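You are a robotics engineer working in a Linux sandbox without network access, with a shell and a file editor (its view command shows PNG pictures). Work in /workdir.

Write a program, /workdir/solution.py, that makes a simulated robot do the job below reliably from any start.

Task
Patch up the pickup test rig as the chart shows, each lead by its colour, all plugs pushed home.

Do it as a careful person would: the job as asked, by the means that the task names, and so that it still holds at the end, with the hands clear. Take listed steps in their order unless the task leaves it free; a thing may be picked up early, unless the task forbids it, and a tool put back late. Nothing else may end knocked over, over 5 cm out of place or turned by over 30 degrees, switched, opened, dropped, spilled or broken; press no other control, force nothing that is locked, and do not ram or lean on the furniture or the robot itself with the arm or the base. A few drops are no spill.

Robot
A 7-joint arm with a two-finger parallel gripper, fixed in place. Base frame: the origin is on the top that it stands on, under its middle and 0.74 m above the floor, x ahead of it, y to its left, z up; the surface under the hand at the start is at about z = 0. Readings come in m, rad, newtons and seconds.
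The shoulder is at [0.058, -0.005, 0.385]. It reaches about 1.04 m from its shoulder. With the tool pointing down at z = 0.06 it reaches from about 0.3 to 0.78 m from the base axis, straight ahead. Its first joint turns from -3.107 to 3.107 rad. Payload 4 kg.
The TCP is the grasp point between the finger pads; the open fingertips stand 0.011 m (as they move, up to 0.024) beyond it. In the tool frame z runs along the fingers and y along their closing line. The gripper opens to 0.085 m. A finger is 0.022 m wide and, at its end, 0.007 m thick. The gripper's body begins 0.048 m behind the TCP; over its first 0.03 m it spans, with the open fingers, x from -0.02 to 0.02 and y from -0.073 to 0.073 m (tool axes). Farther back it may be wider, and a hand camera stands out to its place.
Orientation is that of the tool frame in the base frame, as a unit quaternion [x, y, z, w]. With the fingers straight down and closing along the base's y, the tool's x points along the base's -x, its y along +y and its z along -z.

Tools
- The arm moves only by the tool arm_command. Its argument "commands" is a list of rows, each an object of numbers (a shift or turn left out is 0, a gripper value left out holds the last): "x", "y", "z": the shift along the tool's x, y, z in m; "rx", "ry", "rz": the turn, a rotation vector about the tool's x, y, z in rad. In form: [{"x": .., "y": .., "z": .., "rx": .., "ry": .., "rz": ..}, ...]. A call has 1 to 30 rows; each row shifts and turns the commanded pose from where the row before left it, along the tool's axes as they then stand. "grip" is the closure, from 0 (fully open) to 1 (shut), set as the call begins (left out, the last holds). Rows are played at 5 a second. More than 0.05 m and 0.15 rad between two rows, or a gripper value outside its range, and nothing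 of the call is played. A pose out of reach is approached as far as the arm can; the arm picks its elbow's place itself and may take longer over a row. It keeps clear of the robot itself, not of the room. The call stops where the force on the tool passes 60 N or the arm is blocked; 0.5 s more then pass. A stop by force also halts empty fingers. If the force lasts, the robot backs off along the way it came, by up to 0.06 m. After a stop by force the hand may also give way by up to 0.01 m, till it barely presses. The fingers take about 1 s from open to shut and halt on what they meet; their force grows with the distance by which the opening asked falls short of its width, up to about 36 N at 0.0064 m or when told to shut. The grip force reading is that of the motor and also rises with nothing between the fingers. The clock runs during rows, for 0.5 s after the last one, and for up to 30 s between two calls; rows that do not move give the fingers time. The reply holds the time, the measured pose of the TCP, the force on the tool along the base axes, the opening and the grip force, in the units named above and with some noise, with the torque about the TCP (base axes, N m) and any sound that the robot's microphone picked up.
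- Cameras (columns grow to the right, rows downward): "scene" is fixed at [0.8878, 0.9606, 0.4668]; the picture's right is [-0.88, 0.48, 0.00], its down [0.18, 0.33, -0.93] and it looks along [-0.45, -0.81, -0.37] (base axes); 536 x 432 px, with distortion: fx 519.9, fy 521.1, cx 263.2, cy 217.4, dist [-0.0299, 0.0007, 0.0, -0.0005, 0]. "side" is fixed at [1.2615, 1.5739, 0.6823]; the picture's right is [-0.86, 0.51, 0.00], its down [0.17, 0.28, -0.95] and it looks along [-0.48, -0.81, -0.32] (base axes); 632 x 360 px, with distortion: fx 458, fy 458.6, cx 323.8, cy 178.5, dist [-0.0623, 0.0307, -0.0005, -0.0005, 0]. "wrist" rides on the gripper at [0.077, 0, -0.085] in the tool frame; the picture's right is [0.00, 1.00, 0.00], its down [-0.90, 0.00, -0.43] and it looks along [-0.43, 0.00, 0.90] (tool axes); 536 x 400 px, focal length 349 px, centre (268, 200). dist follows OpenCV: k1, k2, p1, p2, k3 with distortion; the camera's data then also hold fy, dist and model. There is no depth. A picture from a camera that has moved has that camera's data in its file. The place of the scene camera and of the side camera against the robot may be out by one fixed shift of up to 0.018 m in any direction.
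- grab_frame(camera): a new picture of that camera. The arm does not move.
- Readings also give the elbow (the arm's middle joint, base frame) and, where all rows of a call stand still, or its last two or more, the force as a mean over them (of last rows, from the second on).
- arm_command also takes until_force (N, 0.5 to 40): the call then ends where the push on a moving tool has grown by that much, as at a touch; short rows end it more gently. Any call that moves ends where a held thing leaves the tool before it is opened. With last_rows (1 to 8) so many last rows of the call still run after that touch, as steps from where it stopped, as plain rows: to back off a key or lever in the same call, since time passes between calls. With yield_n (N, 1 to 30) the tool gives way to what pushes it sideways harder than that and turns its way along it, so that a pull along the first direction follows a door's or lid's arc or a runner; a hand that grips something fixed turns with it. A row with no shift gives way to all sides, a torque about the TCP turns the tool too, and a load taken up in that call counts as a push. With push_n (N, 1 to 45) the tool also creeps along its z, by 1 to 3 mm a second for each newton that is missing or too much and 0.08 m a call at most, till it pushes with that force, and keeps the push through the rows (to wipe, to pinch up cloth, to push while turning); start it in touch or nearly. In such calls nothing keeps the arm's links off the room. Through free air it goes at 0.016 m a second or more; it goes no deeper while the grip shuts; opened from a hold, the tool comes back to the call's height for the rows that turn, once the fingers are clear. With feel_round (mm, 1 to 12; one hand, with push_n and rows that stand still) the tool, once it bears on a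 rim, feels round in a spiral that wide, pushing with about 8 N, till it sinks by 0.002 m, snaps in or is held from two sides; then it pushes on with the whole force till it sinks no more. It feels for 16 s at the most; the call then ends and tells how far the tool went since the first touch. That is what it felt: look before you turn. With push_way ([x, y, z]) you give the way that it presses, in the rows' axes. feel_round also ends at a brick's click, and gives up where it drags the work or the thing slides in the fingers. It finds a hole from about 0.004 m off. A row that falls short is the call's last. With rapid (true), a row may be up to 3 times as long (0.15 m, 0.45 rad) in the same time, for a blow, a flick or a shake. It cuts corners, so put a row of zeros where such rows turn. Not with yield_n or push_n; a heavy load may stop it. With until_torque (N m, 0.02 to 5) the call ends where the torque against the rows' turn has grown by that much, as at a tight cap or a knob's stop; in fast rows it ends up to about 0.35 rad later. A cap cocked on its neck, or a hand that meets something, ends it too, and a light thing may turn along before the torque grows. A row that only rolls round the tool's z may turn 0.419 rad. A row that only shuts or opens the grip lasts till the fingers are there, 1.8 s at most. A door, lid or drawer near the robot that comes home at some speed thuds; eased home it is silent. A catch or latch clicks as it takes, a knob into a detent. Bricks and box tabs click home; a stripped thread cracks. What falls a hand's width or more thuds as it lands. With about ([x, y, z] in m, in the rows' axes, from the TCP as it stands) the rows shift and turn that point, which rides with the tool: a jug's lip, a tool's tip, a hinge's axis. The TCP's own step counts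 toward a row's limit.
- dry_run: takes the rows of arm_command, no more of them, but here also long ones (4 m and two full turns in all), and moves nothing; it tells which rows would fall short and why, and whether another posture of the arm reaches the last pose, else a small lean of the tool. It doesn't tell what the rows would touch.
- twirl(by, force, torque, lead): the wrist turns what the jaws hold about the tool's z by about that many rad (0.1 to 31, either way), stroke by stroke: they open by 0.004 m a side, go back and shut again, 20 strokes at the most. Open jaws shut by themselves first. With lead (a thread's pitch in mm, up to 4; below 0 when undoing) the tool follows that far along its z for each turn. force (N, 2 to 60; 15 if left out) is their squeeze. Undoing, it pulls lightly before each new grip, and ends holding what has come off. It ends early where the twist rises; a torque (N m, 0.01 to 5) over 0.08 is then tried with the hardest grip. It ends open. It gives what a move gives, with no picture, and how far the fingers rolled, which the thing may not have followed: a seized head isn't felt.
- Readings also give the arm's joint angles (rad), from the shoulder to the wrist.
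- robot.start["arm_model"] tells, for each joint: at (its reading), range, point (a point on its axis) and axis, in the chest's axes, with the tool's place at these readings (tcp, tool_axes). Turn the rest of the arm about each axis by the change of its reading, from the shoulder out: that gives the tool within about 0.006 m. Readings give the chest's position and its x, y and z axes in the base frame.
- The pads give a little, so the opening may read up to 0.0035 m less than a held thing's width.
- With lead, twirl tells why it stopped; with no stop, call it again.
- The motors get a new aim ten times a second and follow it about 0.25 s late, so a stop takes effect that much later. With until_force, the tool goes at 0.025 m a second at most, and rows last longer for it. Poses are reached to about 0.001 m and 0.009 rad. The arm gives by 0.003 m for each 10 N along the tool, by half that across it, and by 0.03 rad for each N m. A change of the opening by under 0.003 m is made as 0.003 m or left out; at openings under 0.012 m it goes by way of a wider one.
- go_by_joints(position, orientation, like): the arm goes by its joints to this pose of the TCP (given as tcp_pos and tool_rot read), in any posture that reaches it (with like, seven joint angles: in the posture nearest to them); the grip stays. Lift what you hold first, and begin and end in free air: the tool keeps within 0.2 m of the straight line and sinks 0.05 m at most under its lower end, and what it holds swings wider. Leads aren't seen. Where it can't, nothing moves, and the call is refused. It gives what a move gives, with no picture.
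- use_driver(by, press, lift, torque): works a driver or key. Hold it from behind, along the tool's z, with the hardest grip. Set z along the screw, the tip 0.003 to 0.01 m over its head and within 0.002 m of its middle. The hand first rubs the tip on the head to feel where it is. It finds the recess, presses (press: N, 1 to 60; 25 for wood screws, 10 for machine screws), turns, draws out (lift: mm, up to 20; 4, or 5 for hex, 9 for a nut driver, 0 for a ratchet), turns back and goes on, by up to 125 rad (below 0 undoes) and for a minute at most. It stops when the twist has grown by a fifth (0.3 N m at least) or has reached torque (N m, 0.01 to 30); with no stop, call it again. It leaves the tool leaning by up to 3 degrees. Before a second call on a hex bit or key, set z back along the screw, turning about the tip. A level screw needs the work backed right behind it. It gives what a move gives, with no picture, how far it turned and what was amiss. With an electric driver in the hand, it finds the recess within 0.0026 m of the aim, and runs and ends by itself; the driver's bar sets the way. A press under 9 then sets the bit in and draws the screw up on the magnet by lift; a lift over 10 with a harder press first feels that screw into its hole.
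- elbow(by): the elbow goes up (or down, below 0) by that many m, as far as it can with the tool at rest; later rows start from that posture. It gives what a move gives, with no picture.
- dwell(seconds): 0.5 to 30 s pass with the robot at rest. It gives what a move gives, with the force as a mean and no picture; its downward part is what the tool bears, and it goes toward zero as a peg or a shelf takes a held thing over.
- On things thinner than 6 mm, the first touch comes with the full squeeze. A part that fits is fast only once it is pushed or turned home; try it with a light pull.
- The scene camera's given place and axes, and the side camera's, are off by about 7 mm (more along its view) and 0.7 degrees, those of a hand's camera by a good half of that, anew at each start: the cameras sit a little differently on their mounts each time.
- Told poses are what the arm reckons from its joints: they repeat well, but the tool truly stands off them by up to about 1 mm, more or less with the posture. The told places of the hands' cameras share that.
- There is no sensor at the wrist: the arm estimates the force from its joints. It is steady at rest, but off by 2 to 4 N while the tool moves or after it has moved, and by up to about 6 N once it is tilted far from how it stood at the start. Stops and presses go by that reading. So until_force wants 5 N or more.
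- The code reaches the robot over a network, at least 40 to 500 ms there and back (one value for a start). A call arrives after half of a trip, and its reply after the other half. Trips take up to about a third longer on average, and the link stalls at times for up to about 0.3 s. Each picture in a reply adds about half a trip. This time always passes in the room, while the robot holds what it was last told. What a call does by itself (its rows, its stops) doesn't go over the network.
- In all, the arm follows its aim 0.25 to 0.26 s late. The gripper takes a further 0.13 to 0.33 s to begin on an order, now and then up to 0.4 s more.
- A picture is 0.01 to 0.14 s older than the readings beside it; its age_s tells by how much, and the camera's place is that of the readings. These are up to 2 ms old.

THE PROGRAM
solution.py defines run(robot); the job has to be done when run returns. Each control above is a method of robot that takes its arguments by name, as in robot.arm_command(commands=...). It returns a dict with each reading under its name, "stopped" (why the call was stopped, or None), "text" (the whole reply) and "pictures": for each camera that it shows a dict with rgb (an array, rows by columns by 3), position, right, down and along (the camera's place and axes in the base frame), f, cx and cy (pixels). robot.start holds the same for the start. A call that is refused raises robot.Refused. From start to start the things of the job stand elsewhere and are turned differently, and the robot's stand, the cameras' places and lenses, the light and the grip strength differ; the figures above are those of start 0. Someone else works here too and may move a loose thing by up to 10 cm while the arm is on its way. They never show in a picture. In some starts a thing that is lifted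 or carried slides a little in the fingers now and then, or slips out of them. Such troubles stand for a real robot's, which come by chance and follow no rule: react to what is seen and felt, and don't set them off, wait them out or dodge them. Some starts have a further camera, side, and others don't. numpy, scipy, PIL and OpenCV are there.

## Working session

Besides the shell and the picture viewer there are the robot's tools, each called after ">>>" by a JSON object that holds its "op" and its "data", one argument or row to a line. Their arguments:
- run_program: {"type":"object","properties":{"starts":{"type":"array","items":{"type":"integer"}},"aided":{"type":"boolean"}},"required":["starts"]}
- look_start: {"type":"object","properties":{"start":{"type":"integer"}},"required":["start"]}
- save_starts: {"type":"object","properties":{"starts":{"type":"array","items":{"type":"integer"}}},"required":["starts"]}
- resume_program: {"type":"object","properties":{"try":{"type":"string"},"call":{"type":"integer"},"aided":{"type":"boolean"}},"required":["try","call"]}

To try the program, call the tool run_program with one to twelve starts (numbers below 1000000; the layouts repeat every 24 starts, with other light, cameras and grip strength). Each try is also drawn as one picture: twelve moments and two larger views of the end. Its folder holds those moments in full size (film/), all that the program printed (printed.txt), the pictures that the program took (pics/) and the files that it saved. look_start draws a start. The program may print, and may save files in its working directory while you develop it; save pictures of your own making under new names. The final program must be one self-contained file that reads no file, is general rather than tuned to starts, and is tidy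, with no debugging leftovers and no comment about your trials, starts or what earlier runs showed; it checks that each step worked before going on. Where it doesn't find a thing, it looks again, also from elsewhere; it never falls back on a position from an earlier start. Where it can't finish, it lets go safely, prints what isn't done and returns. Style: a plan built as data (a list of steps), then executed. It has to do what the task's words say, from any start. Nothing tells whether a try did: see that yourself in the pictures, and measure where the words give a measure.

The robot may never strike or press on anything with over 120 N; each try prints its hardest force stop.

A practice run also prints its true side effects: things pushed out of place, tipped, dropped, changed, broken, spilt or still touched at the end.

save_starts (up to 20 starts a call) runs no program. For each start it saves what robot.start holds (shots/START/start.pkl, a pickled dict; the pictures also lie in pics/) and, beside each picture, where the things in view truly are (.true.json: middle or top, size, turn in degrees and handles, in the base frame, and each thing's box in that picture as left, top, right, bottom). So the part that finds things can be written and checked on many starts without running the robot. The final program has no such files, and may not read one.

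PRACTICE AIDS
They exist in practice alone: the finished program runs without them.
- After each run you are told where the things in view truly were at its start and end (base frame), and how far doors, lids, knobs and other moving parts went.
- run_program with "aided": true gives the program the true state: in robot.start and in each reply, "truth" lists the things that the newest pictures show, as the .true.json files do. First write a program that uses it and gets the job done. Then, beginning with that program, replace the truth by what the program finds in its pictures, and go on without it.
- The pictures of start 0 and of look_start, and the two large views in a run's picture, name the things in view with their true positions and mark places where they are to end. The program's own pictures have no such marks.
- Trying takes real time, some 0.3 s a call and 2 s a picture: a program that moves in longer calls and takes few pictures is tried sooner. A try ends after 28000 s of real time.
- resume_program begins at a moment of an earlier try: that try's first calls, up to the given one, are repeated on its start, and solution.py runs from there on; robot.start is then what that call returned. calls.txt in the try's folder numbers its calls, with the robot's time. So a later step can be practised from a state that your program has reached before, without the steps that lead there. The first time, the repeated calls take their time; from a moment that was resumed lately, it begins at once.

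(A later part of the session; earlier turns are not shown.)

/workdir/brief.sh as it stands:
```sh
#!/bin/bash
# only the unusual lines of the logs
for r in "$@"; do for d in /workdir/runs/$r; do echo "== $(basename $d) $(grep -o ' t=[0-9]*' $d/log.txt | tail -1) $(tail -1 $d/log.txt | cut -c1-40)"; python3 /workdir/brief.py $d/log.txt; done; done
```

>>> {"op": "run_program", "data": {
  "starts": [61,62,42,46,47,48,52,55]
}}

```text
start 61: the program ran to its end; ended at 1126 s after 428 calls; force stops 0; side effects: none; picture: runs/017_start61/film.png
truly, at the start (base frame, m): white patch lead middle [0.21, 0.244, 0.003]; white plug middle [0.139, 0.179, 0.006], turned 154.0 degrees; white plug middle [0.171, 0.156, 0.006], turned -48.0 degrees; red patch lead middle [0.177, -0.364, 0.003]; red plug middle [0.134, -0.277, 0.006], turned -61.0 degrees; red plug middle [0.173, -0.268, 0.006], turned -147.0 degrees; yellow patch lead middle [0.262, 0.272, 0.004]; yellow plug middle [0.242, 0.173, 0.006], turned 176.0 degrees; yellow plug middle [0.287, 0.18, 0.005], turned -179.0 degrees; blue patch lead middle [0.25, -0.335, 0.003]; blue plug middle [0.225, -0.241, 0.006], turned -159.0 degrees; blue plug middle [0.265, -0.239, 0.006], turned -7.0 degrees; green patch lead middle [0.426, 0.369, 0.003]; green plug middle [0.393, 0.278, 0.006], turned -165.0 degrees; green plug middle [0.433, 0.273, 0.006], turned -135.0 degrees; purple patch lead middle [0.415, -0.421, 0.003]
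truly, at the end (base frame, m): white patch lead middle [0.29, 0.155, 0.026]; white plug middle [0.335, 0.183, 0.042], turned -91.0 degrees; white plug middle [0.335, 0.111, 0.042], turned -90.0 degrees; red patch lead middle [0.253, 0.11, 0.021]; red plug middle [0.335, 0.147, 0.042], turned -90.0 degrees; red plug middle [0.335, 0.039, 0.042], turned -89.0 degrees; yellow patch lead middle [0.281, -0.01, 0.029]; yellow plug middle [0.335, -0.105, 0.042], turned 85.0 degrees; yellow plug middle [0.335, 0.075, 0.042], turned -87.0 degrees; blue patch lead middle [0.25, -0.071, 0.021]; blue plug middle [0.335, 0.003, 0.042], turned 92.0 degrees; blue plug middle [0.335, -0.141, 0.042], turned -94.0 degrees; green patch lead middle [0.249, -0.106, 0.024]; green plug middle [0.335, -0.177, 0.042], turned -86.0 degrees; green plug middle [0.335, -0.033, 0.042], turned -44.0 degrees; purple patch lead middle [0.267, -0.125, 0.024]
All leads are plugged in.

start 62: the program ran to its end; ended at 1032 s after 432 calls; force stops 0; side effects: none; picture: runs/017_start62/film.png
truly, at the start (base frame, m): white patch lead middle [0.153, 0.207, 0.003]; white plug middle [0.153, 0.11, 0.006], turned -145.0 degrees; white plug middle [0.192, 0.118, 0.006], turned -115.0 degrees; red patch lead middle [0.201, -0.324, 0.004]; red plug middle [0.162, -0.236, 0.005], turned 11.0 degrees; red plug middle [0.201, -0.228, 0.005], turned 10.0 degrees; yellow patch lead middle [0.255, 0.28, 0.003]; yellow plug middle [0.211, 0.194, 0.006], turned -54.0 degrees; yellow plug middle [0.248, 0.183, 0.006], turned -174.0 degrees; blue patch lead middle [0.241, -0.363, 0.003]; blue plug middle [0.244, -0.266, 0.006], turned 83.0 degrees; blue plug middle [0.282, -0.275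, 0.006], turned -20.0 degrees; green patch lead middle [0.279, 0.346, 0.004]; green plug middle [0.256, 0.25, 0.005], turned 174.0 degrees; green plug middle [0.295, 0.252, 0.005], turned 179.0 degrees; purple patch lead middle [0.365, -0.419, 0.003]
truly, at the end (base frame, m): white patch lead middle [0.249, 0.16, 0.03]; white plug middle [0.335, 0.111, 0.042], turned 91.0 degrees; white plug middle [0.335, 0.183, 0.042], turned 88.0 degrees; red patch lead middle [0.263, 0.124, 0.034]; red plug middle [0.335, 0.147, 0.042], turned 112.0 degrees; red plug middle [0.335, 0.039, 0.042], turned -82.0 degrees; yellow patch lead middle [0.279, -0.009, 0.029]; yellow plug middle [0.335, 0.075, 0.042], turned 87.0 degrees; yellow plug middle [0.335, -0.105, 0.042], turned 82.0 degrees; blue patch lead middle [0.251, -0.072, 0.019]; blue plug middle [0.335, 0.003, 0.042], turned 96.0 degrees; blue plug middle [0.335, -0.141, 0.042], turned -97.0 degrees; green patch lead middle [0.27, -0.094, 0.021]; green plug middle [0.335, -0.033, 0.042], turned 87.0 degrees; green plug middle [0.335, -0.177, 0.042], turned -87.0 degrees; purple patch lead middle [0.265, -0.127, 0.024]
All leads are plugged in.

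start 42: the program ran to its end; ended at 1218 s after 614 calls; force stops 0; side effects: none; picture: runs/017_start42/film.png
truly, at the start (base frame, m): white patch lead middle [0.169, 0.157, 0.003]; white plug middle [0.155, 0.061, 0.006], turned -153.0 degrees; white plug middle [0.195, 0.064, 0.006], turned -123.0 degrees; red plug middle [0.159, -0.298, 0.006], turned -111.0 degrees; red plug middle [0.192, -0.321, 0.006], turned 163.0 degrees; yellow patch lead middle [0.261, 0.264, 0.003]; yellow plug middle [0.251, 0.168, 0.006], turned -123.0 degrees; yellow plug middle [0.291, 0.172, 0.006], turned -144.0 degrees; blue patch lead middle [0.266, -0.504, 0.003]; blue plug middle [0.23, -0.414, 0.006], turned -152.0 degrees; blue plug middle [0.269, -0.407, 0.006], turned -1.0 degrees; green patch lead middle [0.428, 0.283, 0.003]; green plug middle [0.395, 0.192, 0.006], turned -165.0 degrees; green plug middle [0.434, 0.186, 0.006], turned -135.0 degrees; purple patch lead middle [0.381, -0.516, 0.003]; purple plug middle [0.357, -0.422, 0.006], turned -100.0 degrees
truly, at the end (base frame, m): white patch lead middle [0.169, 0.157, 0.003]; white plug middle [0.155, 0.061, 0.006], turned -153.0 degrees; white plug middle [0.195, 0.064, 0.006], turned -2.0 degrees; red patch lead middle [0.282, -0.023, 0.036]; red plug middle [0.335, -0.061, 0.042], turned 90.0 degrees; red plug middle [0.335, 0.047, 0.042], turned 90.0 degrees; yellow patch lead middle [0.315, -0.113, 0.031]; yellow plug middle [0.335, -0.025, 0.042], turned 82.0 degrees; yellow plug middle [0.335, -0.205, 0.042], turned 85.0 degrees; blue patch lead middle [0.269, -0.154, 0.02]; blue plug middle [0.335, -0.241, 0.042], turned 104.0 degrees; blue plug middle [0.335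, -0.097, 0.042], turned -90.0 degrees; green patch lead middle [0.249, -0.204, 0.021]; green plug middle [0.335, -0.277, 0.042], turned 86.0 degrees; green plug middle [0.332, -0.133, 0.042], turned 87.0 degrees; purple patch lead middle [0.251, -0.241, 0.021]
plug_in blue 2 - no clear way leads there
plug_in white 1 - no plug of the lead lies where it can be taken
plug_in white 1 - no plug of the lead lies where it can be taken
plug_in white 1 - no plug of the lead lies where it can be taken
plug_in white 1 - no plug of the lead lies where it can be taken
plug_in white 2 - no plug of the lead lies where it can be taken
plug_in white 2 - no plug of the lead lies where it can be taken
plug_in white 2 - no plug of the lead lies where it can be taken
plug_in white 2 - no plug of the lead lies where it can be taken
plug_in red 1 - something lies in the fingers' way
plug_in white 1 - no plug of the lead lies where it can be taken
plug_in white 1 - no plug of the lead lies where it can be taken
plug_in white 1 - no plug of the lead lies where it can be taken
plug_in white 1 - no plug of the lead lies where it can be taken
plug_in white 2 - no plug of the lead lies where it can be taken
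plug_in white 2 - no plug of the lead lies where it can be taken
plug_in white 2 - no plug of the lead lies where it can be taken
plug_in white 2 - no plug of the lead lies where it can be taken
plug_in white 1 - no plug of the lead lies where it can be taken
plug_in white 1 - no plug of the lead lies where it can be taken
plug_in white 1 - no plug of the lead lies where it can be taken
plug_in white 1 - no plug of the lead lies where it can be taken
plug_in white 2 - no plug of the lead lies where it can be taken
plug_in white 2 - no plug of the lead lies where it can be taken
plug_in white 2 - no plug of the lead lies where it can be taken
plug_in white 2 - no plug of the lead lies where it can be taken
Not done: white, green

start 46: the program ran to its end; ended at 937 s after 446 calls; force stops 0; side effects: none; picture: runs/017_start46/film.png
truly, at the start (base frame, m): white patch lead middle [0.545, 0.427, 0.003]; white plug middle [0.461, 0.38, 0.006], turned 155.0 degrees; white plug middle [0.487, 0.35, 0.006], turned -175.0 degrees; red patch lead middle [0.196, 0.113, 0.003]; red plug middle [0.274, 0.171, 0.006], turned -140.0 degrees; red plug middle [0.291, 0.135, 0.006], turned 134.0 degrees; yellow patch lead middle [0.663, 0.354, 0.003]; yellow plug middle [0.584, 0.298, 0.006], turned -172.0 degrees; yellow plug middle [0.614, 0.271, 0.006], turned 167.0 degrees; blue patch lead middle [0.288, -0.015, 0.003]; blue plug middle [0.321, 0.077, 0.006], turned 166.0 degrees; blue plug middle [0.355, 0.056, 0.006], turned -42.0 degrees; green patch lead middle [0.83, 0.354, 0.003]; green plug middle [0.74, 0.319, 0.006], turned 146.0 degrees; green plug middle [0.762, 0.286, 0.006], turned 176.0 degrees; purple patch lead middle [0.262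, -0.235, 0.003]
truly, at the end (base frame, m): white patch lead middle [0.554, 0.267, 0.033]; white plug middle [0.649, 0.246, 0.042], turned -134.0 degrees; white plug middle [0.598, 0.195, 0.042], turned -127.0 degrees; red patch lead middle [0.524, 0.246, 0.02]; red plug middle [0.624, 0.22, 0.042], turned -134.0 degrees; red plug middle [0.547, 0.144, 0.042], turned -145.0 degrees; yellow patch lead middle [0.463, 0.153, 0.017]; yellow plug middle [0.573, 0.17, 0.042], turned 32.0 degrees; yellow plug middle [0.445, 0.042, 0.042], turned -43.0 degrees; blue patch lead middle [0.412, 0.128, 0.019]; blue plug middle [0.522, 0.119, 0.042], turned -137.0 degrees; blue plug middle [0.42, 0.017, 0.042], turned 50.0 degrees; green patch lead middle [0.398, 0.096, 0.023]; green plug middle [0.496, 0.093, 0.042], turned -85.0 degrees; green plug middle [0.394, -0.009, 0.042], turned -127.0 degrees; purple patch lead middle [0.361, 0.077, 0.021]
plug_in white 1 - the pin does not find its socket
All leads are plugged in.

start 47: the program ran to its end; ended at 866 s after 384 calls; force stops 0; side effects: none; picture: runs/017_start47/film.png
truly, at the start (base frame, m): white patch lead middle [0.313, -0.048, 0.002]; white plug middle [0.272, -0.093, 0.006], turned 114.0 degrees; white plug middle [0.283, -0.131, 0.006], turned -87.0 degrees; red patch lead middle [-0.001, -0.357, 0.003]; red plug middle [0.008, -0.261, 0.006], turned 177.0 degrees; red plug middle [0.047, -0.273, 0.006], turned -120.0 degrees; yellow patch lead middle [0.381, 0.068, 0.003]; yellow plug middle [0.331, -0.015, 0.006], turned 165.0 degrees; yellow plug middle [0.369, -0.028, 0.006], turned -113.0 degrees; blue patch lead middle [-0.025, -0.416, 0.004]; blue plug middle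 [0.045, -0.349, 0.006], turned -53.0 degrees; blue plug middle [0.067, -0.382, 0.005], turned -59.0 degrees; green patch lead middle [0.531, 0.046, 0.003]; green plug middle [0.456, -0.015, 0.006], turned 164.0 degrees; green plug middle [0.487, -0.04, 0.006], turned -166.0 degrees; purple patch lead middle [-0.05, -0.52, 0.003]
truly, at the end (base frame, m): white patch lead middle [0.307, -0.122, 0.019]; white plug middle [0.366, -0.108, 0.042], turned -134.0 degrees; white plug middle [0.315, -0.158, 0.042], turned 7.0 degrees; red patch lead middle [0.242, -0.107, 0.021]; red plug middle [0.341, -0.133, 0.042], turned -136.0 degrees; red plug middle [0.264, -0.209, 0.042], turned -138.0 degrees; yellow patch lead middle [0.194, -0.223, 0.017]; yellow plug middle [0.29, -0.184, 0.042], turned 39.0 degrees; yellow plug middle [0.163, -0.311, 0.042], turned -133.0 degrees; blue patch lead middle [0.15, -0.227, 0.02]; blue plug middle [0.137, -0.336, 0.042], turned 50.0 degrees; blue plug middle [0.239, -0.235, 0.042], turned -137.0 degrees; green patch lead middle [0.102, -0.251, 0.023]; green plug middle [0.112, -0.362, 0.042], turned -129.0 degrees; green plug middle [0.214, -0.26, 0.042], turned 66.0 degrees; purple patch lead middle [0.076, -0.278, 0.021]
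All leads are plugged in.

start 48: the program ran to its end; ended at 1164 s after 487 calls; force stops 0; side effects: none; picture: runs/017_start48/film.png
truly, at the start (base frame, m): white patch lead middle [0.512, 0.418, 0.003]; white plug middle [0.45, 0.343, 0.006], turned 175.0 degrees; white plug middle [0.485, 0.324, 0.006], turned -155.0 degrees; red patch lead middle [0.22, 0.036, 0.003]; red plug middle [0.266, 0.121, 0.006], turned -146.0 degrees; red plug middle [0.297, 0.095, 0.006], turned 158.0 degrees; yellow patch lead middle [0.608, 0.386, 0.003]; yellow plug middle [0.542, 0.315, 0.006], turned -160.0 degrees; yellow plug middle [0.576, 0.295, 0.006], turned 178.0 degrees; blue patch lead middle [0.259, -0.016, 0.003]; blue plug middle [0.338, 0.04, 0.006], turned 134.0 degrees; blue plug middle [0.354, 0.003, 0.006], turned -80.0 degrees; green patch lead middle [0.862, 0.344, 0.003]; green plug middle [0.776, 0.299, 0.006], turned 153.0 degrees; green plug middle [0.802, 0.268, 0.006], turned -177.0 degrees; purple patch lead middle [0.262, -0.222, 0.003]
truly, at the end (base frame, m): white patch lead middle [0.563, 0.267, 0.018]; white plug middle [0.649, 0.246, 0.042], turned 13.0 degrees; white plug middle [0.598, 0.195, 0.042], turned -132.0 degrees; red patch lead middle [0.518, 0.227, 0.026]; red plug middle [0.547, 0.144, 0.042], turned 58.0 degrees; red plug middle [0.624, 0.22, 0.042], turned 65.0 degrees; yellow patch lead middle [0.453, 0.162, 0.02]; yellow plug middle [0.445, 0.042, 0.042], turned 40.0 degrees; yellow plug middle [0.573, 0.17, 0.042], turned -133.0 degrees; blue patch lead middle [0.412, 0.128, 0.02]; blue plug middle [0.522, 0.119, 0.042], turned -137.0 degrees; blue plug middle [0.42, 0.017, 0.042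], turned -140.0 degrees; green patch lead middle [0.386, 0.081, 0.025]; green plug middle [0.496, 0.093, 0.042], turned -135.0 degrees; green plug middle [0.394, -0.009, 0.042], turned -126.0 degrees; purple patch lead middle [0.36, 0.061, 0.023]
All leads are plugged in.

start 52: the program ran to its end; ended at 1285 s after 477 calls; force stops 0; side effects: none; picture: runs/017_start52/film.png
truly, at the start (base frame, m): white patch lead middle [0.136, 0.272, 0.003]; white plug middle [0.161, 0.179, 0.006], turned -130.0 degrees; white plug middle [0.197, 0.197, 0.006], turned -100.0 degrees; red patch lead middle [0.258, -0.203, 0.002]; red plug middle [0.272, -0.131, 0.006], turned -3.0 degrees; red plug middle [0.312, -0.126, 0.006], turned -165.0 degrees; yellow patch lead middle [0.243, 0.369, 0.004]; yellow plug middle [0.212, 0.278, 0.005], turned -7.0 degrees; yellow plug middle [0.251, 0.272, 0.005], turned -6.0 degrees; blue patch lead middle [0.232, -0.354, 0.003]; blue plug middle [0.25, -0.263, 0.006], turned 39.0 degrees; green patch lead middle [0.294, 0.393, 0.003]; green plug middle [0.333, 0.305, 0.006], turned -122.0 degrees; green plug middle [0.366, 0.328, 0.006], turned -86.0 degrees; purple patch lead middle [0.285, -0.321, 0.004]; purple plug middle [0.303, -0.226, 0.005], turned 158.0 degrees
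truly, at the end (base frame, m): white patch lead middle [0.246, 0.206, 0.025]; white plug middle [0.335, 0.161, 0.042], turned -91.0 degrees; white plug middle [0.335, 0.233, 0.042], turned 87.0 degrees; red patch lead middle [0.249, 0.163, 0.033]; red plug middle [0.335, 0.197, 0.042], turned -90.0 degrees; red plug middle [0.335, 0.089, 0.042], turned -109.0 degrees; yellow patch lead middle [0.261, 0.034, 0.027]; yellow plug middle [0.335, 0.125, 0.042], turned 88.0 degrees; yellow plug middle [0.335, -0.055, 0.042], turned 86.0 degrees; blue patch lead middle [0.249, -0.012, 0.026]; blue plug middle [0.335, 0.053, 0.042], turned 91.0 degrees; blue plug middle [0.335, -0.091, 0.042], turned -91.0 degrees; green patch lead middle [0.249, -0.056, 0.025]; green plug middle [0.335, -0.127, 0.042], turned 86.0 degrees; green plug middle [0.335, 0.017, 0.042], turned -79.0 degrees; purple patch lead middle [0.262, -0.081, 0.02]
plug_in purple 1 - the pin does not find its socket
All leads are plugged in.

start 55: the program ran to its end; ended at 1005 s after 445 calls; force stops 0; side effects: none; picture: runs/017_start55/film.png
truly, at the start (base frame, m): white patch lead middle [0.194, 0.149, 0.003]; white plug middle [0.159, 0.059, 0.006], turned -143.0 degrees; white plug middle [0.198, 0.052, 0.006], turned -128.0 degrees; red patch lead middle [0.149, -0.392, 0.003]; red plug middle [0.167, -0.297, 0.006], turned -160.0 degrees; yellow patch lead middle [0.259, 0.123, 0.003]; yellow plug middle [0.27, 0.026, 0.006], turned -83.0 degrees; yellow plug middle [0.308, 0.039, 0.006], turned -129.0 degrees; blue patch lead middle [0.266, -0.365, 0.003]; blue plug middle [0.243, -0.271, 0.006], turned -160.0 degrees; blue plug middle [0.283, -0.27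, 0.006], turned -9.0 degrees; green patch lead middle [0.273, 0.238, 0.003]; green plug middle [0.26, 0.142, 0.006], turned 139.0 degrees; green plug middle [0.3, 0.145, 0.006], turned -79.0 degrees; purple patch lead middle [0.378, -0.52, 0.003]; purple plug middle [0.341, -0.431, 0.006], turned -92.0 degrees
truly, at the end (base frame, m): white patch lead middle [0.256, 0.055, 0.026]; white plug middle [0.335, 0.083, 0.042], turned 97.0 degrees; white plug middle [0.335, 0.011, 0.042], turned -90.0 degrees; red patch lead middle [0.259, -0.006, 0.03]; red plug middle [0.335, 0.047, 0.042], turned 93.0 degrees; red plug middle [0.335, -0.061, 0.042], turned 89.0 degrees; yellow patch lead middle [0.257, -0.12, 0.019]; yellow plug middle [0.335, -0.205, 0.042], turned -90.0 degrees; yellow plug middle [0.335, -0.025, 0.042], turned 86.0 degrees; blue patch lead middle [0.263, -0.157, 0.019]; blue plug middle [0.335, -0.241, 0.042], turned -98.0 degrees; blue plug middle [0.335, -0.097, 0.042], turned -91.0 degrees; green patch lead middle [0.274, -0.191, 0.024]; green plug middle [0.335, -0.133, 0.042], turned 91.0 degrees; green plug middle [0.335, -0.277, 0.042], turned 78.0 degrees; purple patch lead middle [0.263, -0.232, 0.019]
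plug_in white 1 - the plug is not in the fingers as it should be
All leads are plugged in.
```

```bash
cd /workdir && python3 takes.py bad '017_start*' 2>&1 | tail -40; ./brief.sh '017_start42' 2>&1 | cut -c1-200 | head -120
```

```text
42 77 blu (0.28,0.27) y-2.1 t0.00 h0.84 c0.21 | !swing_to_socket no clear way leads the | down
42 186 red (0.19,0.12) y-0.0 t0.00 h0.70 c1.46 | !take something lies in fingers' way
42 195 red (0.21,0.19) y0.1 t-0.00 h0.60 c1.60 IND CORD | down
42 217 red (0.30,0.09) y0.2 t0.00 h0.70 c0.27 | pin | pin | pin | pin | push | seat -0.0001
42 323 gre (0.16,0.32) y2.9 t0.00 h0.84 c-0.03 | pin | push | seat 0.0036 | push
42 394 pur (0.14,0.31) y2.7 t0.09 h0.73 c0.03 | pin | push | seat 0.0001 | push | push | push | push | push | push | push
46 82 whi (-0.16,0.24) y-1.6 t0.00 h0.84 c-0.03 | pin | pin | pin | pin | pin | pin | pin | !insert pin does not find its socket | down
46 191 red (0.12,0.22) y1.2 t0.00 h0.84 c0.10 | pin | pin | pin | push | seat -0.0003
46 321 gre (-0.32,-0.00) y-1.8 t-0.17 h0.60 c1.39 | pin | push | seat 0.0046 | push
48 390 gre (-0.33,-0.04) y-1.7 t-0.26 h0.56 c1.73 IND | down
48 414 gre (0.06,0.22) y-0.9 t0.00 h0.84 c-0.03 | pin | push | seat 0.0051 | push
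52 132 whi (-0.40,0.17) y1.5 t0.00 h0.84 c-0.03 | pin | pin | pin | push | seat -0.0008
52 196 blu (0.25,0.30) y-2.6 t-0.35 h0.45 c2.03 IND | down
52 294 pur (0.26,0.04) y1.0 t0.00 h0.84 c-0.03 | pin | pin | pin | pin | pin | pin | pin | !insert pin does not find its socket | down
55 70 blu (0.27,0.26) y-2.1 t0.00 h0.84 c0.10 | pin | push | seat 0.0045 | push
55 108 yel (-0.14,0.08) y-1.2 t0.62 h0.33 c2.19 IND | down
55 163 yel (0.17,0.30) y-3.0 t-0.09 h0.67 c0.46 | pin | pin | pin | pin | pin | pin | pin | push | seat 0.0003
55 265 whi (-0.29,0.13) y-1.5 t0.09 h0.39 c2.10 IND CORD | down | !hang plug is not in fingers as it shou | !put_down plug is not in fingers as it 
61 102 whi (-0.27,0.10) y-2.1 t-0.00 h0.60 c1.60 IND CORD | down
61 152 whi (-0.27,0.12) y0.7 t0.00 h0.84 c0.38 | pin | pin | pin | push | seat -0.0001
61 215 red (-0.30,0.22) y1.6 t0.00 h1.00 c1.00 IND | down
61 307 pur (0.31,-0.05) y1.6 t0.09 h0.73 c0.03 | pin | pin | push | seat 0.0003
62 214 whi (-0.14,0.15) y-1.4 t0.17 h0.15 c3.06 IND | down
== 017_start42  t=1218 END real 1905
  #27 survey (): #27 REFUSED go_by_joints it found no way there; nothing moved [ 0.121 -0.511  0.385] [-1.46  0.51  0.    1.24  0.    1.39 -0.9 ]
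  #82 (blue, 2): = correct d=[ 6.1 -0.3  1.2] tip=[-27.6  -0.3  20.2] tilt 0.001 -> 0.003
  #82 (blue, 2): ! plug_in no clear way leads there
  #82 (blue, 2): > put_down ()
  #168 (white, 1): ! plug_in no plug of the lead lies where it can be taken
  #169 (white, 1): ! plug_in no plug of the lead lies where it can be taken
  #170 (white, 1): ! plug_in no plug of the lead lies where it can be taken
  #171 (white, 1): ! plug_in no plug of the lead lies where it can be taken
  #172 (white, 2): ! plug_in no plug of the lead lies where it can be taken
  #173 (white, 2): ! plug_in no plug of the lead lies where it can be taken
  #174 (white, 2): ! plug_in no plug of the lead lies where it can be taken
  #175 (white, 2): ! plug_in no plug of the lead lies where it can be taken
  #186 (red, 1): = close_in  G(red at [0.1897, 0.1248, 0.0055] yaw -0.08 tilt 0.00 lean [ 0. -0.] op 0.026 hold 0.70 cost 1.46 tip [-0.037   0.      0.0185])
  #189 (red, 1): touch gap 0.0109
  #189 (red, 1): ! plug_in something lies in the fingers' way
  #195 (red, 1): = close_in  G(red at [0.2133, 0.1855, 0.003] yaw 0.14 tilt -0.00 lean [ 0. -0.] op 0.026 hold 0.60 cost 1.60 tip [0.028 0.    0.021]) INDIRECT CORD
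  #199 (red, 1): > put_down ()
  #236 (red, 1): = pin_at (1) [0.0002, -0.0019, -0.0002]
  #240 (red, 1): = pin_at (1) [0.0001, -0.0005, -0.0023]
  #244 (red, 1): = pin_at (1) [0.0, -0.0011, 0.0014]
  #248 (red, 1): = pin_at (1) [-0.0006, -0.009, 0.0002]
  #267 (red, 2): #267 REFUSED go_by_joints it found no way there; nothing moved [0.264 0.089 0.135] [ 0.02  0.57 -0.38  2.42  0.35  0.37  0.05]
  #269 (red, 2): #269 REFUSED go_by_joints it found no way there; nothing moved [0.261 0.061 0.14 ] [0.37 0.49 0.05 2.49 0.03 0.3  0.39]
  #341 (green, 2): = seat_in (_, 6) 0.0036
  #343 (green, 2): = seat_in (_, 6) 0.0032
  #345 (green, 2): = seat_in (_, 6) 0.0035
  #345 (green, 2): > take_at_socket (6, 0.0032)
  #353 (green, 2): SHOULDER PUSH
  #353 (green, 2): = correct d=[ 6.  -0.3 -0.9] tip=[-26.5  -0.3  22. ] tilt 0.170 -> 0.128
  #361 (green, 2): = seat_in (_, 6) 0.0034
  #420 inspect (): = seat_in (_, 6) 0.0030
  #422 inspect (): = seat_in (_, 6) 0.0033
  #422 inspect (): > take_at_socket (6, 0.0030)
  #430 inspect (): SHOULDER PUSH
  #438 inspect (): = seat_in (_, 6) 0.0038
  #448 (white, 1): ! plug_in no plug of the lead lies where it can be taken
  #450 (white, 1): ! plug_in no plug of the lead lies where it can be taken
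  #451 (white, 1): ! plug_in no plug of the lead lies where it can be taken
  #452 (white, 1): ! plug_in no plug of the lead lies where it can be taken
  #453 (white, 2): ! plug_in no plug of the lead lies where it can be taken
  #454 (white, 2): ! plug_in no plug of the lead lies where it can be taken
  #455 (white, 2): ! plug_in no plug of the lead lies where it can be taken
  #456 (white, 2): ! plug_in no plug of the lead lies where it can be taken
  #462 (green, 1): = seat_in (_, 6) 0.0032
  #464 (green, 1): = seat_in (_, 6) 0.0032
  #464 (green, 1): > take_at_socket (6, 0.0032)
  #472 (green, 1): SHOULDER PUSH
  #480 (green, 1): = seat_in (_, 6) 0.0034
  #482 (green, 2): = seat_in (_, 6) 0.0033
  #484 (green, 2): = seat_in (_, 6) 0.0032
  #484 (green, 2): > take_at_socket (6, 0.0032)
  #492 (green, 2): SHOULDER PUSH
  #500 (green, 2): = seat_in (_, 6) 0.0035
  #509 inspect (): = seat_in (_, 6) 0.0031
  #511 inspect (): = seat_in (_, 6) 0.0032
  #511 inspect (): > take_at_socket (6, 0.0031)
  #519 inspect (): SHOULDER PUSH
  #527 inspect (): = seat_in (_, 6) 0.0037
  #531 (white, 1): ! plug_in no plug of the lead lies where it can be taken
  #532 (white, 1): ! plug_in no plug of the lead lies where it can be taken
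  #533 (white, 1): ! plug_in no plug of the lead lies where it can be taken
  #534 (white, 1): ! plug_in no plug of the lead lies where it can be taken
  #535 (white, 2): ! plug_in no plug of the lead lies where it can be taken
  #536 (white, 2): ! plug_in no plug of the lead lies where it can be taken
  #537 (white, 2): ! plug_in no plug of the lead lies where it can be taken
  #538 (white, 2): ! plug_in no plug of the lead lies where it can be taken
  #543 (green, 1): = seat_in (_, 6) 0.0032
  #545 (green, 1): = seat_in (_, 6) 0.0036
  #545 (green, 1): > take_at_socket (6, 0.0032)
  #553 (green, 1): SHOULDER PUSH
  #561 (green, 1): = seat_in (_, 6) 0.0037
  #563 (green, 2): = seat_in (_, 6) 0.0032
  #565 (green, 2): = seat_in (_, 6) 0.0032
  #565 (green, 2): > take_at_socket (6, 0.0032)
  #573 (green, 2): SHOULDER PUSH
  #581 (green, 2): = seat_in (_, 6) 0.0036
  #590 inspect (): = seat_in (_, 6) 0.0028
  #592 inspect (): = seat_in (_, 6) 0.0034
  #592 inspect (): > take_at_socket (6, 0.0028)
  #600 inspect (): SHOULDER PUSH
  #608 inspect (): = seat_in (_, 6) 0.0035
```

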